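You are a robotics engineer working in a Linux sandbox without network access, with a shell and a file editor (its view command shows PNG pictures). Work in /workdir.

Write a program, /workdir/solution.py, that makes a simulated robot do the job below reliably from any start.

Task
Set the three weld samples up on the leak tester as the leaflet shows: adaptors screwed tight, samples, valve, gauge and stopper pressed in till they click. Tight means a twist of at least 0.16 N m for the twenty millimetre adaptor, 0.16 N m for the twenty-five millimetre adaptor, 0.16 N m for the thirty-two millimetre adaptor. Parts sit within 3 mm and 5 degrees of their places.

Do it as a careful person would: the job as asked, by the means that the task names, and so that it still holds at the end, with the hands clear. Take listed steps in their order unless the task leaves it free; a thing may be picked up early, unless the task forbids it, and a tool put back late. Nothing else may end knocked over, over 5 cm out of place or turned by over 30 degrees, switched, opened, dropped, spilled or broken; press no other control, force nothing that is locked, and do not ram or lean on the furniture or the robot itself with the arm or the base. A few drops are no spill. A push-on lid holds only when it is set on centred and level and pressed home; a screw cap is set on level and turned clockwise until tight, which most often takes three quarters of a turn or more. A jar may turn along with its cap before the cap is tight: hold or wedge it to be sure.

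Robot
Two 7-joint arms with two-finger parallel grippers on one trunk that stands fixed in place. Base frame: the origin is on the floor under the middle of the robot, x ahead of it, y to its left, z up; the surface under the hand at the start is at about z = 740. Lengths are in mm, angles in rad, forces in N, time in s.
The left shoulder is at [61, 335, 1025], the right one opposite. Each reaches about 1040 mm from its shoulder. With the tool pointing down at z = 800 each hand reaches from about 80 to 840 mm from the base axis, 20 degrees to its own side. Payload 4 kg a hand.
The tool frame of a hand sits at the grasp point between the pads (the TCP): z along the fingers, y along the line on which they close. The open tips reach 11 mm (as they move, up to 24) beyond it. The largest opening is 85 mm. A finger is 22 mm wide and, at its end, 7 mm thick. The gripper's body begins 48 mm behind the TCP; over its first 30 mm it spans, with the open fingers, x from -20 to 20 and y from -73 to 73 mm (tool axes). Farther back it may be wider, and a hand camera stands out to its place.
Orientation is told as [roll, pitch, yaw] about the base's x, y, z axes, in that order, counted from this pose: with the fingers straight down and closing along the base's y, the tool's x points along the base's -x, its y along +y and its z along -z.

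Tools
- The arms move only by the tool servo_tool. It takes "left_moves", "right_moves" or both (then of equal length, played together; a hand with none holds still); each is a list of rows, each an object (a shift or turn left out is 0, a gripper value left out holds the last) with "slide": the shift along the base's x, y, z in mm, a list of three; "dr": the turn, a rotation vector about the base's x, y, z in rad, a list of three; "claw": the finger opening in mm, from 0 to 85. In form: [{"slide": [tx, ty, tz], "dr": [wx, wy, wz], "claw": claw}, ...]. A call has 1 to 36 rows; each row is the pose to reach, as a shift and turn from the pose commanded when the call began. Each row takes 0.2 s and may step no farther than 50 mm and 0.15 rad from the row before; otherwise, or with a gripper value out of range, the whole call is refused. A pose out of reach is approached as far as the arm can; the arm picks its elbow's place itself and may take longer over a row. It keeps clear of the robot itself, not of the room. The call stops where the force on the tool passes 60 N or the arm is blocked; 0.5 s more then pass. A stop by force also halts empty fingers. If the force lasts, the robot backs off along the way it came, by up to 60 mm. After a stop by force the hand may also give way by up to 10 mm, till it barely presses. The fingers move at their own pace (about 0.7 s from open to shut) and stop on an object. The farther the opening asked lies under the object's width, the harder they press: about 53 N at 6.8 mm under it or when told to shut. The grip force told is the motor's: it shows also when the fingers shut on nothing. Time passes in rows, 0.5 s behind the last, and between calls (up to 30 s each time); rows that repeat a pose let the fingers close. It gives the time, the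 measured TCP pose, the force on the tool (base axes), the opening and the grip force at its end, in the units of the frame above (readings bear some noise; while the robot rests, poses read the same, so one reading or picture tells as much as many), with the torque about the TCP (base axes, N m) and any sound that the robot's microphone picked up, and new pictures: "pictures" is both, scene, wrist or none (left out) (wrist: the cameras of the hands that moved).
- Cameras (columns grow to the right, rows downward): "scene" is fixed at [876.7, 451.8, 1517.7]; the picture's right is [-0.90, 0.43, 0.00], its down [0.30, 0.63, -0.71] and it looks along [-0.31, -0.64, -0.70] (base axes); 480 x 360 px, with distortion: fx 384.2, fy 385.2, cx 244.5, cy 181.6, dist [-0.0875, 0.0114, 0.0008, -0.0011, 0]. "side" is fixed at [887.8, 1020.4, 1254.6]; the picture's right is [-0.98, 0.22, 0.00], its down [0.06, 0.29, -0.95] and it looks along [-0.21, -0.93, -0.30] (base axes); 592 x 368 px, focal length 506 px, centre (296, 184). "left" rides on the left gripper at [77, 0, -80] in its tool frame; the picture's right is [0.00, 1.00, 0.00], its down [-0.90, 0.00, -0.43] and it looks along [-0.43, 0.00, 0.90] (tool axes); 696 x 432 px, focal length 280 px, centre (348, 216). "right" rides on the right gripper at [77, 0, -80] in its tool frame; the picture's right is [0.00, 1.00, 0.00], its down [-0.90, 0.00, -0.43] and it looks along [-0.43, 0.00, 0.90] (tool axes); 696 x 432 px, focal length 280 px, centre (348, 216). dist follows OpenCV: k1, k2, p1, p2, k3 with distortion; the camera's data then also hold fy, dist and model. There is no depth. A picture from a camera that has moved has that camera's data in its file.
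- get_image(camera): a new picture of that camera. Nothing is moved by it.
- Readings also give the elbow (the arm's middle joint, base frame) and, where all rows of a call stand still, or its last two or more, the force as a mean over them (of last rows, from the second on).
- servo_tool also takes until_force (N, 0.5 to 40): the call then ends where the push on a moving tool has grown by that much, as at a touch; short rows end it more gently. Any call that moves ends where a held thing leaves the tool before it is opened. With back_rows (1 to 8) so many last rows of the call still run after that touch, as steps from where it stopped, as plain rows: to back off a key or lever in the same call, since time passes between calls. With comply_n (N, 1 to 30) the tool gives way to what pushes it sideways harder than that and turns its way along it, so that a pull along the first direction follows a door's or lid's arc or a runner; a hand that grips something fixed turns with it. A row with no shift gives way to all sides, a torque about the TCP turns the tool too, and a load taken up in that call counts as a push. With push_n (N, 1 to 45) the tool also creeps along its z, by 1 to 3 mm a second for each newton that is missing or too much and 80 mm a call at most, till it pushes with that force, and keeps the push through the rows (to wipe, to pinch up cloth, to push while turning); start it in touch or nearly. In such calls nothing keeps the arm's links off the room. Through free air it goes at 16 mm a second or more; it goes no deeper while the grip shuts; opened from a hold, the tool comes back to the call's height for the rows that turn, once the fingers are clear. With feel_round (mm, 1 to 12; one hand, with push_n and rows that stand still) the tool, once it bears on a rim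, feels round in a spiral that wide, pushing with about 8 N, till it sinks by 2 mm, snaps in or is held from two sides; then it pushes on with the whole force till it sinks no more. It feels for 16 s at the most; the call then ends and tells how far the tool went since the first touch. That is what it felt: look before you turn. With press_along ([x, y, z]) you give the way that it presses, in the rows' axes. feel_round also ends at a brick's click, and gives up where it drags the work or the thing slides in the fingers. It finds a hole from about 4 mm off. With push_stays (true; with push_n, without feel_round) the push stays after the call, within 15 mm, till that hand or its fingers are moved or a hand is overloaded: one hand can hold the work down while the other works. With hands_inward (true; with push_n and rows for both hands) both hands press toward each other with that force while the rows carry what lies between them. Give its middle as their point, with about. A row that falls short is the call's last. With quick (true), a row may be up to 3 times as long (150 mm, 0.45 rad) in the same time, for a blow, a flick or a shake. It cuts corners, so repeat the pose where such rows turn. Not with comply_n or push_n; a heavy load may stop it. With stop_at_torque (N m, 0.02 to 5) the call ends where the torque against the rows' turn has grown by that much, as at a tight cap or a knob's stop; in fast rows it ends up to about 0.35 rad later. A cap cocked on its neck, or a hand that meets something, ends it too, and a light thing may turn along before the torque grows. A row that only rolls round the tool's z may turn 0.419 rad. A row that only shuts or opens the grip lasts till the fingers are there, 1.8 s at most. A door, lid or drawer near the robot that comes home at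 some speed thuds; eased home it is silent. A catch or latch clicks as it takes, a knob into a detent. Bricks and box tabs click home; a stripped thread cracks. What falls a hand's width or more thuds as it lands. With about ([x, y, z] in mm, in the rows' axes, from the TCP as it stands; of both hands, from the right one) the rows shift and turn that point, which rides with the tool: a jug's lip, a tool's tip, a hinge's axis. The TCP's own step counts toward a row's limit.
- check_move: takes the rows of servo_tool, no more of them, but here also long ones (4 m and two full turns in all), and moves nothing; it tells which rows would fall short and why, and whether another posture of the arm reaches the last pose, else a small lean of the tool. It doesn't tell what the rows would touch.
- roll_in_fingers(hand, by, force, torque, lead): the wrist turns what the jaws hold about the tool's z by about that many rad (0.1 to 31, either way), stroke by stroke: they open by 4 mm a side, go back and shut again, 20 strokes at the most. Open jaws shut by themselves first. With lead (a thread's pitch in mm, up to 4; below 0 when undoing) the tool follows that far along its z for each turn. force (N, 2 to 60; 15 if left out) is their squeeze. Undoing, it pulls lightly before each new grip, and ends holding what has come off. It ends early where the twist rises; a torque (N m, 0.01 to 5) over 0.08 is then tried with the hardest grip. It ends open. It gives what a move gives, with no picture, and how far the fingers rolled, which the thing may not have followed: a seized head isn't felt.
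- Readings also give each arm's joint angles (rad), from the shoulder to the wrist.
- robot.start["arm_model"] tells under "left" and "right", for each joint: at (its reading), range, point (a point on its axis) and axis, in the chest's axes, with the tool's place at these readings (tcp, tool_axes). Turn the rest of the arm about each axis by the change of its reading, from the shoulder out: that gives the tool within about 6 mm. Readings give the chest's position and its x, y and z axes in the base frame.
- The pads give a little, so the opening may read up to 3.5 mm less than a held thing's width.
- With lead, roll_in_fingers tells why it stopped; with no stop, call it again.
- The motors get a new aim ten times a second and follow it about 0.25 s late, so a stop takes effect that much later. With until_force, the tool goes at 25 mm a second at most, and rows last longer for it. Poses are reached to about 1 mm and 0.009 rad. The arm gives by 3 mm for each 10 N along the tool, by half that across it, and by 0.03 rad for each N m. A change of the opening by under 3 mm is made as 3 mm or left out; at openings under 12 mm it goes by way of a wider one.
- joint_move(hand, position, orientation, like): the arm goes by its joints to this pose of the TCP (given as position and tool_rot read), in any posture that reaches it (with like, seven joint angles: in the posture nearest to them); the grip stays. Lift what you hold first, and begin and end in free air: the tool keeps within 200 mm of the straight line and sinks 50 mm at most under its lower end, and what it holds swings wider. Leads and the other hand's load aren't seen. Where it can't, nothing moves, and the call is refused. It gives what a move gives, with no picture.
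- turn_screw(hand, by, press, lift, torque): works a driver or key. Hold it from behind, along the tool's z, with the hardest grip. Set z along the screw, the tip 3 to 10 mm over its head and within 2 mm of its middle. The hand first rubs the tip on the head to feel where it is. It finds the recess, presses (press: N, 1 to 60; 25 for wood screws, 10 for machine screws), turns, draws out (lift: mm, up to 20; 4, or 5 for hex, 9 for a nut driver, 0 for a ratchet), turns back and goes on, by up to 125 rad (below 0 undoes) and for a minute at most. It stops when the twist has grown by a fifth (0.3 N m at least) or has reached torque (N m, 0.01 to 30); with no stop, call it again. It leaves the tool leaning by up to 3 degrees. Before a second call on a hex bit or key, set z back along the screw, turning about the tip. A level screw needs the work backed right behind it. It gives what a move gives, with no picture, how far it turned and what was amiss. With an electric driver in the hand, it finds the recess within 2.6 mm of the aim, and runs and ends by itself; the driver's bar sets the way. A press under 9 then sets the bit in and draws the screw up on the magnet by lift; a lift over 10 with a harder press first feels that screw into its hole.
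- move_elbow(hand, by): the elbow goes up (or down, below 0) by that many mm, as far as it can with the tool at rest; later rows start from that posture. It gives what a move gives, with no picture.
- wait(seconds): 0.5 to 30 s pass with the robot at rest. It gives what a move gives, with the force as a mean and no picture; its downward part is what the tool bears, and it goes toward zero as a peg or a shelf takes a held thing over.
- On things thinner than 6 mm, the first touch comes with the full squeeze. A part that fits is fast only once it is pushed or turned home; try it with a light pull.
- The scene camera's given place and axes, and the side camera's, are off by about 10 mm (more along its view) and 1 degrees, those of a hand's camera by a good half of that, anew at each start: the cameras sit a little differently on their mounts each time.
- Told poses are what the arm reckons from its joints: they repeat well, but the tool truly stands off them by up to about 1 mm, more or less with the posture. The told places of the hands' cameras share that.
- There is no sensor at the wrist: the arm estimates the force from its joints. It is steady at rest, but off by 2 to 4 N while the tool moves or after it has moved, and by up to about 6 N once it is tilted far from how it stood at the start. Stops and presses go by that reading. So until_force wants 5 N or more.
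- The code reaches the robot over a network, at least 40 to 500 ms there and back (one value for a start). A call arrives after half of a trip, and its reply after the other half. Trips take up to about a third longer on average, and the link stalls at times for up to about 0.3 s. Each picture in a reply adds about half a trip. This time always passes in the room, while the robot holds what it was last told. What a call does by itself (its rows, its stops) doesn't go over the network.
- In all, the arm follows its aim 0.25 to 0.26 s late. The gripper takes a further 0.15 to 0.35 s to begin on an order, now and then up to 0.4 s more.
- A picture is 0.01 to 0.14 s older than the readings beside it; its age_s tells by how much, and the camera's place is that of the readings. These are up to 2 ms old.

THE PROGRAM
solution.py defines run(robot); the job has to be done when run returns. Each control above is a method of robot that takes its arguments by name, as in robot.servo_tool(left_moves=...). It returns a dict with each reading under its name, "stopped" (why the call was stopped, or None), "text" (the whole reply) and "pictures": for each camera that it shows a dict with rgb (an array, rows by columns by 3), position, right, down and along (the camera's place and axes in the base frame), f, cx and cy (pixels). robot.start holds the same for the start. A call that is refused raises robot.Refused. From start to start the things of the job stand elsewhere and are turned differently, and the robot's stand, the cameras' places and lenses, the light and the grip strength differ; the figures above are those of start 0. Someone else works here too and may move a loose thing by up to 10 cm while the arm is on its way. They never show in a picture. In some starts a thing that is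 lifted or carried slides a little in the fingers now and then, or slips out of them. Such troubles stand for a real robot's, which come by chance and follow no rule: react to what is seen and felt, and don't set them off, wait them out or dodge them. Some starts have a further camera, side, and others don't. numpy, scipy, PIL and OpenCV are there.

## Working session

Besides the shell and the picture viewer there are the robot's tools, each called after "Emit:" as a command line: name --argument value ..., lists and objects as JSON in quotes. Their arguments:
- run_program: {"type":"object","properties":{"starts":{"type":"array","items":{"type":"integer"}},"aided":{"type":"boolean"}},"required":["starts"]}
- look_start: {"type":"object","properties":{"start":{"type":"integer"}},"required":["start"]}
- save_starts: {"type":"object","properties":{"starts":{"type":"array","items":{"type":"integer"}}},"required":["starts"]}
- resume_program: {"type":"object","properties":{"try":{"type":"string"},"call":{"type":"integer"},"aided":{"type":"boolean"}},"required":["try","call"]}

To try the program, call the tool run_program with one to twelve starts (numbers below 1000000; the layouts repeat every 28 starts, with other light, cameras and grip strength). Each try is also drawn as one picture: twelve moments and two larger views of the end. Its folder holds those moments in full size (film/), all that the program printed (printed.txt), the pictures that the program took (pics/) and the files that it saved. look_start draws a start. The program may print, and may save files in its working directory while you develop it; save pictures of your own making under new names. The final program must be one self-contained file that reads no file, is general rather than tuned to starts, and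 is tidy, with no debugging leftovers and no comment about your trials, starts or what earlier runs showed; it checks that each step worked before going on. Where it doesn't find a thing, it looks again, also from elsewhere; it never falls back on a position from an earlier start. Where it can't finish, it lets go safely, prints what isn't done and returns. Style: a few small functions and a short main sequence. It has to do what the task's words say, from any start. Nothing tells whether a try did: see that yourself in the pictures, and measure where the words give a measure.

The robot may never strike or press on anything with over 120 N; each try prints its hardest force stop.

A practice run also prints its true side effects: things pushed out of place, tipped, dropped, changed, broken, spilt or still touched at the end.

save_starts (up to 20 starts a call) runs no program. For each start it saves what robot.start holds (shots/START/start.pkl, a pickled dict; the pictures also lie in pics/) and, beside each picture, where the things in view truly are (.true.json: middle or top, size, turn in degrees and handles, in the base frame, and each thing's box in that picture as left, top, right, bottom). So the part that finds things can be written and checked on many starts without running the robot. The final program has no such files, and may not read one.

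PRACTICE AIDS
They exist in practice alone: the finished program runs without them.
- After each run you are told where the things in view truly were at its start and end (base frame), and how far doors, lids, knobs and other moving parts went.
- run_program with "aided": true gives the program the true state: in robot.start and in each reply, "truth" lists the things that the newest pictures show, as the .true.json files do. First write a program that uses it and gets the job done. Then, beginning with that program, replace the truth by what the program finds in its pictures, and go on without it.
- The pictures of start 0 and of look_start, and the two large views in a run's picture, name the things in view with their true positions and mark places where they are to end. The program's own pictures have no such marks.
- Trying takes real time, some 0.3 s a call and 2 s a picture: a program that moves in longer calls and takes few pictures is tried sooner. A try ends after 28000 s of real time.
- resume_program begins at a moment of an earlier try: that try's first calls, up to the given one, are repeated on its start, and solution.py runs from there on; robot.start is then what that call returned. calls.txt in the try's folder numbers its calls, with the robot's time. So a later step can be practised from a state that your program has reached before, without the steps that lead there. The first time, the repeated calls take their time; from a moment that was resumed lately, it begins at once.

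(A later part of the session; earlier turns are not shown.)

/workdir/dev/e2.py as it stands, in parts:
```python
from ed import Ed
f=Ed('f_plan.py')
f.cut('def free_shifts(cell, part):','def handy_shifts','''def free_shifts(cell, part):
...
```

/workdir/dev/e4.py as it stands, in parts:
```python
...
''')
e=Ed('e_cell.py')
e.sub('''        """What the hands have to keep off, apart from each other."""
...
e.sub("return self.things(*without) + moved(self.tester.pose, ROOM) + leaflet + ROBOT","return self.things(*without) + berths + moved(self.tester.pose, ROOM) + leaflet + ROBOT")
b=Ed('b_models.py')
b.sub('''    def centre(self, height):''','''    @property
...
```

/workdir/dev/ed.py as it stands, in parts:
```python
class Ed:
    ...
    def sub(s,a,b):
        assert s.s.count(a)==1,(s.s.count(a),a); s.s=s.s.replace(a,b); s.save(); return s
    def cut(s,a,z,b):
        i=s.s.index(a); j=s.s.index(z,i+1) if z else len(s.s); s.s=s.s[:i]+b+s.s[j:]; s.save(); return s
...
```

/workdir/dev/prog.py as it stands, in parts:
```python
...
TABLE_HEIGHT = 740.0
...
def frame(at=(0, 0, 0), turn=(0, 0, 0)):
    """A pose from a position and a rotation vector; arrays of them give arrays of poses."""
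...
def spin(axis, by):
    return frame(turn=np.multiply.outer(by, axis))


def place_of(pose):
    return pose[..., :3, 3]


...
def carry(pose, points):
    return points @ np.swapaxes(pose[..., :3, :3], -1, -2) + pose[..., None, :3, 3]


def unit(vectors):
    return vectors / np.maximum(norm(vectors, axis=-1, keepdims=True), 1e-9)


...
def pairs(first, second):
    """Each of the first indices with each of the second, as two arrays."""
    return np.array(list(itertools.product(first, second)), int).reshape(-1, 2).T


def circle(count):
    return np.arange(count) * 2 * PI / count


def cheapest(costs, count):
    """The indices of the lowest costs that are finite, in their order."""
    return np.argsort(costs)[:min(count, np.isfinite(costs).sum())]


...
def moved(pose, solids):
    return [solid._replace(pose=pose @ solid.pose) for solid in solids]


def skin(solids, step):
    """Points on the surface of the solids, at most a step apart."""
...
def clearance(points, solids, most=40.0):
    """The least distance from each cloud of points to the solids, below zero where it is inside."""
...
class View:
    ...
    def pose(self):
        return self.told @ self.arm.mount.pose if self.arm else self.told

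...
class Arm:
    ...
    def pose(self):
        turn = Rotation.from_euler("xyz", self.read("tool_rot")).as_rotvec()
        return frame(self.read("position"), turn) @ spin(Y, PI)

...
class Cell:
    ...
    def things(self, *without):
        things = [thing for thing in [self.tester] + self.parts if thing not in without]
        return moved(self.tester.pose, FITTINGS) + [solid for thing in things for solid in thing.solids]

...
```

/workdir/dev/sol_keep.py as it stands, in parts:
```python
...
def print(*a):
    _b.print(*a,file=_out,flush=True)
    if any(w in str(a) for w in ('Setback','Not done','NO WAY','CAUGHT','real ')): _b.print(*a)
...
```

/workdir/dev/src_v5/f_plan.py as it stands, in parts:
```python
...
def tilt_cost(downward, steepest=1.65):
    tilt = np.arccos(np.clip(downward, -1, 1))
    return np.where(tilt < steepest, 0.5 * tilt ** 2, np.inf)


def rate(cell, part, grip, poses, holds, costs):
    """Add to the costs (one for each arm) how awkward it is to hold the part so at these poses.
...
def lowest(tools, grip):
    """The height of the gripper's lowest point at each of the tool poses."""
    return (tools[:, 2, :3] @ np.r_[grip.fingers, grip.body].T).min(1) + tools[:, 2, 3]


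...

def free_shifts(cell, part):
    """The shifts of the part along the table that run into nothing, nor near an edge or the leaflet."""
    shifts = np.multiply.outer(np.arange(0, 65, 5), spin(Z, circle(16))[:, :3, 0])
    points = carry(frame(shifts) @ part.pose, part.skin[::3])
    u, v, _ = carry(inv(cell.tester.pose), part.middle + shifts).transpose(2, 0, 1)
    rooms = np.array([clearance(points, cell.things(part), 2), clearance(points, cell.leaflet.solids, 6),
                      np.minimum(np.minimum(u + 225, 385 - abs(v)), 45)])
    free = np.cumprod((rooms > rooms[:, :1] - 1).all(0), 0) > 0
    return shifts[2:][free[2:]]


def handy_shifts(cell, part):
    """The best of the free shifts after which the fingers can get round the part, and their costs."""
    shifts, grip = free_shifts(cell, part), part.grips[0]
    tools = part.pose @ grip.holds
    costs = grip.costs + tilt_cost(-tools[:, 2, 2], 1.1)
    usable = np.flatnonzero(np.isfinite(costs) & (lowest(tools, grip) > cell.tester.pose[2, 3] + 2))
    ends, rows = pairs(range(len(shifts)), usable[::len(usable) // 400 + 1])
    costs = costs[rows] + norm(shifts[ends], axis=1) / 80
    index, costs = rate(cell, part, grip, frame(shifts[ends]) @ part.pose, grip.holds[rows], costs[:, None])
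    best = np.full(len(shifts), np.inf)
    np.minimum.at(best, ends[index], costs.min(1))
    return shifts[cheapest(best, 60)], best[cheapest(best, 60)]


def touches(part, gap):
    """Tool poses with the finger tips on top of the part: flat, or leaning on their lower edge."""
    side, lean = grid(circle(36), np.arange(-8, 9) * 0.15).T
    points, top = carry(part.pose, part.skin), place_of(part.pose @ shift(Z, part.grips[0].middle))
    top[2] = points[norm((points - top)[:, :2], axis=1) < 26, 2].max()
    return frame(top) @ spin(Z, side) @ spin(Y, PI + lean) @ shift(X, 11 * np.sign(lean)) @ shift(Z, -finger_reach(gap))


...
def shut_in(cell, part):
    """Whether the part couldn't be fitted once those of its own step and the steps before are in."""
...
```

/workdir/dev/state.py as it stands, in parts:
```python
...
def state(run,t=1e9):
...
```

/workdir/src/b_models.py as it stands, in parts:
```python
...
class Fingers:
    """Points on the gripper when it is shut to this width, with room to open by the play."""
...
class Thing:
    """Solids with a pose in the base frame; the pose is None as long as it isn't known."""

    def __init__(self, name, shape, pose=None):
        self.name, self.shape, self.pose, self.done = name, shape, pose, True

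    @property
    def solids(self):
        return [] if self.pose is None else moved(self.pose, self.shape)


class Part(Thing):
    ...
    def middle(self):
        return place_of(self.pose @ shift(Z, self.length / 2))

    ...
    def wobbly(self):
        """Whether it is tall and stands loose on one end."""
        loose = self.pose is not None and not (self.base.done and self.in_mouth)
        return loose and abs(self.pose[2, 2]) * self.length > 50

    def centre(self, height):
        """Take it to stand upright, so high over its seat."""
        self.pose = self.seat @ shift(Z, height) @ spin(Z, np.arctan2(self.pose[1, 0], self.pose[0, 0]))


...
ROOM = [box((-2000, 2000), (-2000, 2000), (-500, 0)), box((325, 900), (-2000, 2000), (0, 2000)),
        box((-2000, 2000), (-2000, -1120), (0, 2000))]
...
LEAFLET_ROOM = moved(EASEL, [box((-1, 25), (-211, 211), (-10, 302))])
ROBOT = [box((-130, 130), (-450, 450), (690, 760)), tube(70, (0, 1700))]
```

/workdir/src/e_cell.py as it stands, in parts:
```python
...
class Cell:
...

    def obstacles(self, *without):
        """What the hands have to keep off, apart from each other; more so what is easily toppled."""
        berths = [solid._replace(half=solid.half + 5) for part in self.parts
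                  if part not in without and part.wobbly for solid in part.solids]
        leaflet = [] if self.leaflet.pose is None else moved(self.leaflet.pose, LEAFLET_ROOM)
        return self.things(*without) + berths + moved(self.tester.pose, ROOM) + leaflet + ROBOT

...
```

```bash
cd /workdir/dev; cat > e5.py <<'EOF'
from ed import Ed
b=Ed('b_models.py')
b.cut('''        """Whether it is tall and stands loose''','''    def centre(''','''        """Whether it is tall and stands on one end on the table."""
        return self.pose is not None and abs(self.pose[2, 2]) * self.length > 50 and self.middle[2] < TABLE_HEIGHT + 60

''')
f=Ed('f_plan.py')
f.cut('def free_shifts(','def touches(','''def free_shifts(cell, part):
    """The shifts of the part along the table that run into nothing, and how much room each gains."""
    shifts = np.multiply.outer(np.arange(0, 65, 5), spin(Z, circle(16))[:, :3, 0])
    points = carry(frame(shifts) @ part.pose, part.skin[::3])
    u, v, _ = carry(inv(cell.tester.pose), part.middle + shifts).transpose(2, 0, 1)
    rooms = np.array([clearance(points, cell.things(part)), clearance(points, cell.leaflet.solids),
                      np.minimum(np.minimum(u + 225, 385 - abs(v)), 45)])
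    least = np.minimum(rooms[:, 0, 0], [2, 6, 45]) - 1
    free = np.cumprod((rooms > least[:, None, None]).all(0), 0) > 0
    return shifts[2:][free[2:]], (rooms - rooms[:, :1]).sum(0)[2:][free[2:]]


def handy_shifts(cell, part):
    """The best free shifts and their costs: those that let the fingers get round it, then the roomy ones."""
    (shifts, gains), grip = free_shifts(cell, part), part.grips[0]
    tools = part.pose @ grip.holds
    costs = grip.costs + tilt_cost(-tools[:, 2, 2], 1.1)
    usable = np.flatnonzero(np.isfinite(costs) & (lowest(tools, grip) > cell.tester.pose[2, 3] + 2))
    ends, rows = pairs(range(len(shifts)), usable[::len(usable) // 400 + 1])
    costs = costs[rows] + norm(shifts[ends], axis=1) / 80
    index, costs = rate(cell, part, grip, frame(shifts[ends]) @ part.pose, grip.holds[rows], costs[:, None])
    best = np.where(gains > 8, 30 - gains / 5, np.inf)
    np.minimum.at(best, ends[index], costs.min(1))
    return shifts[cheapest(best, 60)], best[cheapest(best, 60)]


''')
EOF
python3 e5.py; sh build.sh; cat > t41.py <<'EOF'
from state import *
cell,L=state('022_start9',452)
cell.link.reading=[r for n,kw,r in L if r['t']<=426][-1]
cell.arm.calibrated=True
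for k in ('a32','a25','a20'): cell.by[k].done=True
p=cell.by['s20']
for _ in range(5):
    print(carry(inv(cell.tester.pose)@p.pose,np.outer([0,p.length],Z)).ravel(),'shut',shut_in(cell,p))
    for f in (plan_fitting,plan_clearing,plan_dragging):
        t=time.time(); m=f(cell,p); print(' ',f.__name__, m and (m.cost,m.arm.side, (place_of(m.goal)-place_of(p.pose))@cell.tester.pose[:3,:3]), time.time()-t)
        if m: break
    if f is not plan_dragging or not m: break
    way=place_of(m.goal)-place_of(p.pose); ac=unit(np.cross(p.pose[:3,2],Z)); p.pose=frame(0.85*(way-ac*(way@ac)/2))@p.pose
EOF
python3 t41.py; cp bed_out.txt bed_old.txt; time sh all.sh t18.py > bed_out.txt; cat bed_out.txt | cut -c1-330
```

```text
1498 solution.py
[ 96.84 -27.46   9.95  88.14  55.78  17.21] shut True
  plan_fitting None 0.05028271675109863
  plan_clearing None 0.3093135356903076
  plan_dragging None 0.5478668212890625
 0 a25R0:0.2(0,0) a20R0:0.3(0,0) DRAG-a32R:5.6(60,60)[-51 -21] | CLR-a32L0:3.1(50,50) a32L0:0.6(16,16) | CLR-gauR0:2.3(9,9) ; | s25L0:1.0(11,75) | Pr0 s32R0:0.7(35,50) Pr0 s20R0:3.1(18,75) Pr9 gauR0:1.8(36,60) Pr0 | valL1:2.0(29,60) | Pr9 stoR1:1.1(16,16) Pr0 7s
 1 a25R0:0.1(0,0) a32R0:0.1(0,0) a20R0:0.7(16,16) DRAG-gauR:2.2(0,0)[50  0] CLR-gauR2:2.7(6,6) CLR-valR0:3.3(15,15) ; | s25L0:1.0(26,60) Pl17 | s32R0:1.2(10,75) Pr0 s20R0:1.1(25,60) Pr9 gauR0:1.8(21,75) Pr0 valR1:2.3(14,75) Pr17 stoR1:0.8(0,0) Pr0 7s
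 2 a25R0:0.3(8,8) a32R0:0.7(16,16) a20R0:0.3(0,0) DRAG-valR:2.0(9,9)[11 34] CLR-valR0:2.6(1,1) ; | s25L0:1.4(11,75) Pl9 s32L0:1.2(18,75) Pl17 s20L0:1.5(5,90) Pl0 gauL0:4.1(6,90) gauL1:0.3(8,8) Pl9 valL1:1.7(29,60) Pl0 | stoR1:1.3(16,16) Pr0 7s
 3 a25L0:0.8(16,16) a32L0:0.1(0,0) a20L0:0.1(0,0) DRAG-s32L:0.8(9,9)[-39  19] DRAG-s20L:2.1(26,26)[-27   4] CLR-gauL2:2.7(24,24) ; s25L0:1.5(11,75) Pl0 s32L0:1.1(25,60) Pl0 s20L0:2.4(18,75) Pl9 gauL0:3.4(36,60) gauL1:0.4(16,16) Pl9 | valR1:2.5(14,75) | Pl9 stoL1:0.8(0,0) Pl0 8s
 4 a25R0:0.5(0,0) a32R0:0.5(16,16) a20R0:0.3(8,8) DRAG-s25R:1.1(17,17)[16 22] DRAG-gauR:1.7(0,0)[50  0] CLR-gauR0:2.1(9,9) DRAG-valR:0.8(0,0)[-2 30] ; | s25L0:1.1(26,60) Pl9 s32L0:1.2(35,50) Pl17 s20L0:2.5(18,75) Pl0 | gauR0:2.0(36,60) Pr9 valR1:2.6(15,90) Pr9 stoR1:0.8(0,0) Pr0 7s
 5 a25L0:0.1(0,0) a32L0:0.1(0,0) a20L0:0.2(0,0) DRAG-s32L:3.7(52,52)[-30  21] DRAG-s32L:2.9(43,43)[-30  21] DRAG-gauL:1.7(0,0)[-25  25] CLR-gauL0:3.1(24,24) CLR-valL0:2.4(14,14) ; s25L0:1.4(4,90) Pl0 s32L0:2.2(38,50) Pl0 s20L0:1.4(5,90) Pl9 gauL0:2.4(36,60) Pl9 valL1:1.7(29,60) Pl9 stoL1:1.1(16,16) Pl0 8s
 6 a25R0:0.3(0,0) a32R0:0.3(8,8) a20R0:0.1(0,0) ; s25R0:2.9(18,75) Pr0 s32R0:1.7(38,50) Pr0 | s20L0:3.0(16,90) Pl0 gauL0:2.7(36,60) Pl0 valL1:2.1(1,90) Pl0 stoL1:1.0(0,0) Pl0 6s
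 7 a25R0:0.5(16,16) a32R0:0.1(0,0) a20R0:0.9(16,16) | CLR-s20L0:4.3(38,38) ; s25L0:1.6(4,90) Pl9 s32L0:1.2(18,75) Pl9 s20L0:1.1(25,60) Pl17 | gauR0:1.8(21,75) Pr17 valR1:2.8(1,90) | Pl17 stoL1:1.1(8,8) Pl9 7s
 8 a25L0:0.1(0,0) a32L0:0.1(0,0) a20L0:0.1(0,0) CLR-s32L0:1.7(10,10) ; s25L0:1.1(11,75) Pl0 s32L0:0.7(45,40) Pl0 s20L0:2.3(5,90) Pl9 gauL0:4.1(6,90) gauL1:0.4(16,16) Pl9 valL1:2.1(1,90) Pl9 stoL1:1.1(16,16) Pl0 7s
 9 a25L0:0.5(0,0) a32L0:0.3(0,0) a20L0:0.6(16,16) CLR-gauL2:2.4(21,21) CLR-valL0:4.8(31,31) ; s25L0:1.1(26,60) Pl0 s32L0:0.7(45,40) Pl0 s20L0:0.2(16,16) Pl0 gauL0:3.7(21,75) gauL1:0.3(0,0) Pl0 valL1:1.7(29,60) Pl0 stoL1:2.2(16,16) Pl0 5s
10 a25L0:0.2(0,0) a32L0:0.3(8,8) a20L0:0.1(0,0) ; s25L0:1.0(26,60) Pl0 s32L0:0.7(55,30) Pl0 s20L0:1.3(25,60) Pl0 | gauR0:3.6(36,60) gauR1:0.3(0,0) Pr0 | valL1:1.8(14,75) Pl0 stoL1:1.5(16,16) Pl0 5s
11 a32L0:0.1(0,0) a20L0:0.2(0,0) CLR-a25L0:3.1(60,60) a25L0:0.1(0,0) DRAG-s32L:1.9(17,17)[35  9] CLR-s32L1:3.3(25,25) DRAG-s20L:1.1(17,17)[40 -2] ; s25L0:0.9(46,40) Pl0 s32L0:0.7(45,40) Pl0 s20L0:2.2(16,90) Pl9 gauL0:3.0(36,60) Pl9 valL1:2.1(1,90) Pl9 stoL1:1.1(16,16) Pl0 7s
12 a25R0:0.3(0,0) a32R0:0.1(0,0) a20R0:0.5(16,16) DRAG-gauR:0.9(0,0)[ 14 -14] ; s25R0:0.9(46,40) Pr9 | s32L0:0.7(45,40) Pl17 s20L0:1.6(5,90) Pl17 | gauR0:2.3(6,90) Pr9 valR1:2.5(1,90) Pr17 stoR1:1.1(8,8) Pr0 7s
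13 a25L0:0.1(0,0) a32L0:0.1(0,0) a20L0:0.3(8,8) CLR-gauL2:3.3(10,9) ; s25L0:1.5(18,75) Pl0 s32L0:1.2(25,60) Pl0 s20L0:2.2(18,75) Pl0 gauL0:3.8(6,90) Pl0 valL1:2.3(14,75) Pl0 | stoR1:0.8(0,0) Pr0 5s
14 a25L0:0.3(0,0) a32L0:0.4(8,8) a20L0:0.3(8,8) ; s25L0:1.9(46,40) Pl0 s32L0:1.5(18,75) Pl0 s20L0:2.6(18,75) Pl0 gauL0:5.1(6,90) gauL1:0.3(0,0) Pl9 stoL1:1.4(16,16) Pl0 CLR-valL0:3.7(46,46) valL1:2.5(29,60) Pl0 6s
15 a25R0:0.1(0,0) a32R0:0.3(8,8) a20R0:0.1(0,0) | CLR-s25L0:3.3(24,24) ; s25L0:1.0(26,60) Pl0 s32L0:2.2(38,50) Pl0 s20L0:1.4(5,90) Pl0 | gauR0:4.2(21,75) Pr0 | valL1:2.2(1,90) Pl0 stoL1:1.1(16,16) Pl0 8s
16 a25L0:0.2(0,0) a32L0:0.3(0,0) a20L0:0.2(0,0) CLR-gauL2:2.5(9,9) ; s25L0:1.7(18,75) Pl0 s32L0:1.7(25,60) Pl0 s20L0:1.1(10,75) Pl0 gauL0:3.6(36,60) gauL1:0.3(0,0) Pl0 valL1:1.8(39,50) Pl0 stoL1:0.8(0,0) Pl0 5s
17 a25L0:0.1(0,0) a32L0:0.8(16,16) a20L0:0.3(8,8) DRAG-s32L:1.2(9,9)[36 -1] CLR-s32L1:2.3(5,5) | CLR-gauR2:5.3(24,24) CLR-valR1:3.4(14,14) ; | s25L0:2.2(16,90) Pl0 s32L0:0.7(45,40) Pl0 s20L0:1.2(14,75) Pl0 gauL0:3.4(36,60) gauL1:0.3(0,0) Pl0 valL1:1.8(29,60) Pl0 stoL1:0.8(0,0) Pl0 9s
18 a25L0:1.1(16,16) a32L0:0.1(0,0) a20L0:0.4(8,8) CLR-valL0:2.7(20,20) ; s25L0:2.1(16,90) Pl9 s32L0:0.8(25,60) Pl9 s20L0:2.9(18,75) Pl17 | gauR0:1.8(21,75) Pr17 valR1:2.3(14,75) | Pl17 | stoR1:1.6(16,16) Pr0 4s
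19 a25L0:0.3(0,0) a32L0:0.2(0,0) a20L0:0.1(0,0) DRAG-s20L:0.9(0,0)[45 -3] DRAG-gauL:1.3(0,0)[-32  32] CLR-gauL0:1.6(9,9) CLR-valL0:2.2(1,1) ; s25L0:1.7(16,90) Pl0 s32L0:1.2(10,75) Pl0 s20L0:1.1(7,75) Pl0 gauL0:3.4(36,60) gauL1:0.3(0,0) Pl0 valL1:1.7(29,60) Pl0 stoL1:0.8(0,0) Pl0 8s
20 a25R0:0.3(0,0) a32R0:0.1(0,0) a20R0:0.7(16,16) | CLR-gauL2:3.7(24,24) ; | s25R0:2.0(26,60) Pr0 s32R0:1.1(18,75) Pr0 | s20L0:1.2(25,60) Pl0 gauL0:3.9(36,60) gauL1:0.3(0,0) Pl0 | valR1:2.1(49,40) Pr0 stoR1:1.1(16,16) Pr0 8s
21 a25L0:0.6(16,16) a32L0:0.3(0,0) a20L0:0.5(16,16) CLR-gauL2:2.8(21,21) CLR-valL0:2.4(1,1) ; s25L0:2.2(18,75) Pl0 s32L0:1.7(25,60) Pl0 s20L0:3.3(16,90) Pl0 gauL0:3.5(36,60) gauL1:0.3(0,0) Pl0 valL1:1.7(29,60) Pl0 stoL1:1.8(16,16) Pl0 5s
22 a25R0:0.1(0,0) a32R0:0.1(0,0) a20R0:0.2(0,0) | CLR-s32L0:1.3(20,20) | CLR-gauR2:2.8(9,9) CLR-valR0:2.0(14,14) ; s25R0:1.3(11,75) Pr0 s32R0:1.0(10,75) Pr0 s20R0:2.0(35,50) Pr9 gauR0:1.8(36,60) Pr0 valR1:2.1(1,90) Pr9 stoR1:1.1(16,16) Pr0 9s
23 a25L0:0.4(8,8) a32L0:0.3(8,8) a20L0:0.1(0,0) DRAG-valL:0.9(0,0)[  2 -36] ; s25L0:1.7(16,90) Pl0 s32L0:2.2(18,75) Pl0 s20L0:1.1(25,60) Pl9 | gauR0:3.1(6,90) Pr17 | valL1:2.1(14,75) Pl9 stoL1:0.8(0,0) Pl0 5s
24 a25L0:0.1(0,0) a32L0:0.5(16,16) a20L0:0.9(16,16) CLR-s20L1:3.9(35,35) CLR-gauL2:2.5(21,21) DRAG-valL:1.7(9,9)[ 35 -10] ; s25L0:1.0(26,60) Pl0 s32L0:1.8(25,60) Pl0 s20L0:1.1(55,30) Pl0 gauL0:3.5(36,60) gauL1:0.3(0,0) Pl0 valL1:3.0(15,90) Pl0 stoL1:0.8(0,0) Pl0 6s
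25 a25L0:0.1(0,0) a32L0:0.9(16,16) a20L0:0.3(8,8) CLR-s32L0:2.1(20,20) ; s25L0:2.2(18,75) Pl0 s32L0:0.8(25,60) Pl0 s20L0:1.1(10,75) Pl9 gauL0:3.7(6,90) gauL1:0.3(8,8) Pl9 valL1:2.0(14,75) Pl9 | stoR1:1.5(8,8) Pr0 5s
26 a25L0:0.1(0,0) a32L0:0.1(0,0) a20L0:0.2(0,0) DRAG-s32L:2.0(34,34)[-33 -12] CLR-s32L0:3.0(29,29) CLR-valL0:1.7(1,1) ; s25L0:1.0(11,75) Pl0 s32L0:0.7(35,50) Pl0 s20L0:1.5(5,90) Pl9 | gauR0:2.1(21,75) Pr17 | valL1:1.7(29,60) Pl9 stoL1:0.9(0,0) Pl0 8s
27 a32L0:0.2(0,0) a20L0:0.6(16,16) DRAG-a25L:0.6(9,9)[ 8 18] a25L0:0.4(0,0) CLR-gauL2:2.6(6,6) ; s25L0:1.0(36,50) Pl0 s32L0:2.3(5,90) Pl0 s20L0:1.9(5,90) Pl0 gauL0:3.5(36,60) gauL1:0.3(0,0) Pl0 valL1:3.0(15,90) Pl0 stoL1:1.4(16,16) Pl0 6s
real	1m38.347s
user	3m7.693s
sys	0m5.396s
```

```bash
cd /workdir/dev; cat >> t41.py <<'EOF'
sh,g=free_shifts(cell,p); o=np.argsort(-g)[:8]; print(np.c_[sh[o]@cell.tester.pose[:3,:2],g[o]])
print(handy_shifts(cell,p))
tips=Fingers(0,0); tools=touches(p,0); holds=inv(p.pose)@tools
idx,c=rate(cell,p,tips,np.broadcast_to(p.pose,holds.shape),holds,3*tilt_cost(-tools[:,2:3,2])); print(len(idx),c[:5])
print(carry(inv(cell.tester.pose),place_of(tools[8:9])))
for name,ob in (('things',cell.things(p)),('room',moved(cell.tester.pose,ROOM)),('leaf',moved(cell.leaflet.pose,LEAFLET_ROOM))):
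    f=clearance(carry(tools,tips.fingers),ob,7); b=clearance(carry(tools,tips.body),ob,25); print(' ',name,(f>1.5).sum(),(b>6).sum(),((f>1.5)&(b>6)).sum())
EOF
python3 t41.py
```

```text
[ 96.84 -27.46   9.95  88.14  55.78  17.21] shut True
  plan_fitting None 0.05136275291442871
  plan_clearing None 0.26577162742614746
  plan_dragging None 0.43786096572875977
[[ 60.    -0.11  51.47]
 [ 55.48  22.86  47.54]
 [ 55.39 -23.06  47.5 ]
 [ 55.    -0.1   47.14]
 [ 50.85  20.95  43.53]
 [ 50.77 -21.14  43.5 ]
 [ 50.    -0.09  42.81]
 [ 46.23  19.05  39.53]]
(array([[ 60.  ,   0.  ,   0.  ],
       [ 55.43,  22.96,   0.  ],
       [ 55.43, -22.96,   0.  ],
       [ 55.  ,   0.  ,   0.  ],
       [ 50.81,  21.05,   0.  ],
       [ 50.81, -21.05,   0.  ],
       [ 50.  ,   0.  ,   0.  ],
       [ 46.19,  19.13,   0.  ],
       [ 46.19, -19.13,   0.  ],
       [ 45.  ,   0.  ,   0.  ],
       [ 42.43,  42.43,   0.  ],
       [ 41.57,  17.22,   0.  ],
       [ 42.43, -42.43,   0.  ],
       [ 38.89,  38.89,   0.  ],
       [ 35.36,  35.36,   0.  ],
       [ 41.57, -17.22,   0.  ],
       [ 40.  ,   0.  ,   0.  ],
       [ 31.82,  31.82,   0.  ],
       [ 36.96,  15.31,   0.  ],
       [ 38.89, -38.89,   0.  ],
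       [ 28.28,  28.28,   0.  ],
       [ 36.96, -15.31,   0.  ],
       [ 32.34,  13.39,   0.  ],
       [ 35.  ,   0.  ,   0.  ],
       [ 35.36, -35.36,   0.  ],
       [ 22.96,  55.43,   0.  ],
       [ 27.72,  11.48,   0.  ],
       [ 24.75,  24.75,   0.  ],
       [ 32.34, -13.39,   0.  ],
       [ 21.05,  50.81,   0.  ],
       [ 30.  ,   0.  ,   0.  ],
       [ 31.82, -31.82,   0.  ],
       [ 23.1 ,   9.57,   0.  ],
       [ 19.13,  46.19,   0.  ],
       [ 21.21,  21.21,   0.  ],
       [ 17.22,  41.57,   0.  ],
       [ 27.72, -11.48,   0.  ],
       [ 28.28, -28.28,   0.  ],
       [  0.  ,  60.  ,   0.  ],
       [ 25.  ,   0.  ,   0.  ],
       [ 17.68,  17.68,   0.  ],
       [ 18.48,   7.65,   0.  ],
       [ 15.31,  36.96,   0.  ],
       [ 23.1 ,  -9.57,   0.  ],
       [ 24.75, -24.75,   0.  ],
       [ 13.39,  32.34,   0.  ],
       [ 14.14,  14.14,   0.  ],
       [ 20.  ,   0.  ,   0.  ],
       [  0.  ,  55.  ,   0.  ],
       [ 22.96, -55.43,   0.  ],
       [ 15.  ,   0.  ,   0.  ],
       [ 21.21, -21.21,   0.  ],
       [ 11.48,  27.72,   0.  ],
       [ 13.86,   5.74,   0.  ],
       [ 21.05, -50.81,   0.  ],
       [ 18.48,  -7.65,   0.  ],
       [  9.57,  23.1 ,   0.  ],
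       [ 10.61,  10.61,   0.  ],
       [ 19.13, -46.19,   0.  ],
       [ 17.68, -17.68,   0.  ]]), array([19.71, 20.49, 20.5 , 20.57, 21.29, 21.3 , 21.44, 22.09, 22.1 , 22.3 , 22.74, 22.89, 23.04, 23.08, 23.11, 23.35, 23.59, 23.61, 23.95, 24.06, 24.35, 24.45, 24.58,
       24.58, 24.8 , 24.84, 25.  , 25.03, 25.18, 25.24, 25.35, 25.48, 25.61, 25.64, 25.7 , 26.03, 26.08, 26.21, 26.24, 26.35, 26.44, 26.56, 26.63, 26.79, 26.91, 27.02,
       27.17, 27.23, 27.24, 27.26, 27.26, 27.32, 27.44, 27.45, 27.65, 27.67, 27.83, 27.86, 28.04, 28.05]))
242 [[0.07  inf]
 [0.21  inf]
 [0.21  inf]
 [0.25  inf]
 [0.25  inf]]
[[89.8  39.92 55.96]]
  things 612 521 521
  room 612 505 505
  leaf 594 367 367
```

```bash
cd /workdir/dev; cat > e5.py <<'EOF'
from ed import Ed
f=Ed('f_plan.py')
f.sub("clearance(points, cell.leaflet.solids),","clearance(points, cell.leaflet_room),")
e=Ed('e_cell.py')
e.sub('''        leaflet = [] if self.leaflet.pose is None else moved(self.leaflet.pose, LEAFLET_ROOM)
''','')
e.sub("ROOM) + leaflet + ROBOT","ROOM) + self.leaflet_room + ROBOT")
e.sub('''    def obstacles(self''','''    @property
    def leaflet_room(self):
        return [] if self.leaflet.pose is None else moved(self.leaflet.pose, LEAFLET_ROOM)

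    def obstacles(self''')
EOF
python3 e5.py; sh build.sh; python3 t41.py | head -30
```

```text
1501 solution.py
[ 96.84 -27.46   9.95  88.14  55.78  17.21] shut True
  plan_fitting None 0.05314898490905762
  plan_clearing None 0.2835121154785156
  plan_dragging (np.float64(2.793762980456256), 'left', array([-9.93, 13.43,  0.  ])) 0.25386905670166016
[ 91.98 -15.67   9.95  83.28  67.57  17.21] shut False
  plan_fitting (np.float64(3.472503650981828), 'left', array([-91.98, 105.67,  38.05])) 0.11573076248168945
[[ 0.11 60.   34.18]
 [ 0.1  55.   29.19]
 [ 0.09 50.   24.19]
 [ 0.08 45.   19.2 ]
 [ 0.07 40.   14.2 ]
 [ 0.07 35.    9.21]
 [ 0.06 30.    4.21]
 [ 0.05 25.    2.51]]
(array([[ 0., 60.,  0.],
       [ 0., 50.,  0.],
       [ 0., 55.,  0.],
       [ 0., 45.,  0.],
       [ 0., 40.,  0.],
       [ 0., 35.,  0.]]), array([ 2.86,  2.88,  2.89, 26.16, 27.16, 28.16]))
267 [[0.    inf]
 [0.07  inf]
 [0.07  inf]
 [0.11  inf]
 [0.11  inf]]
[[84.94 51.71 55.96]]
  things 612 524 524
  room 612 510 510
  leaf 612 389 389
```

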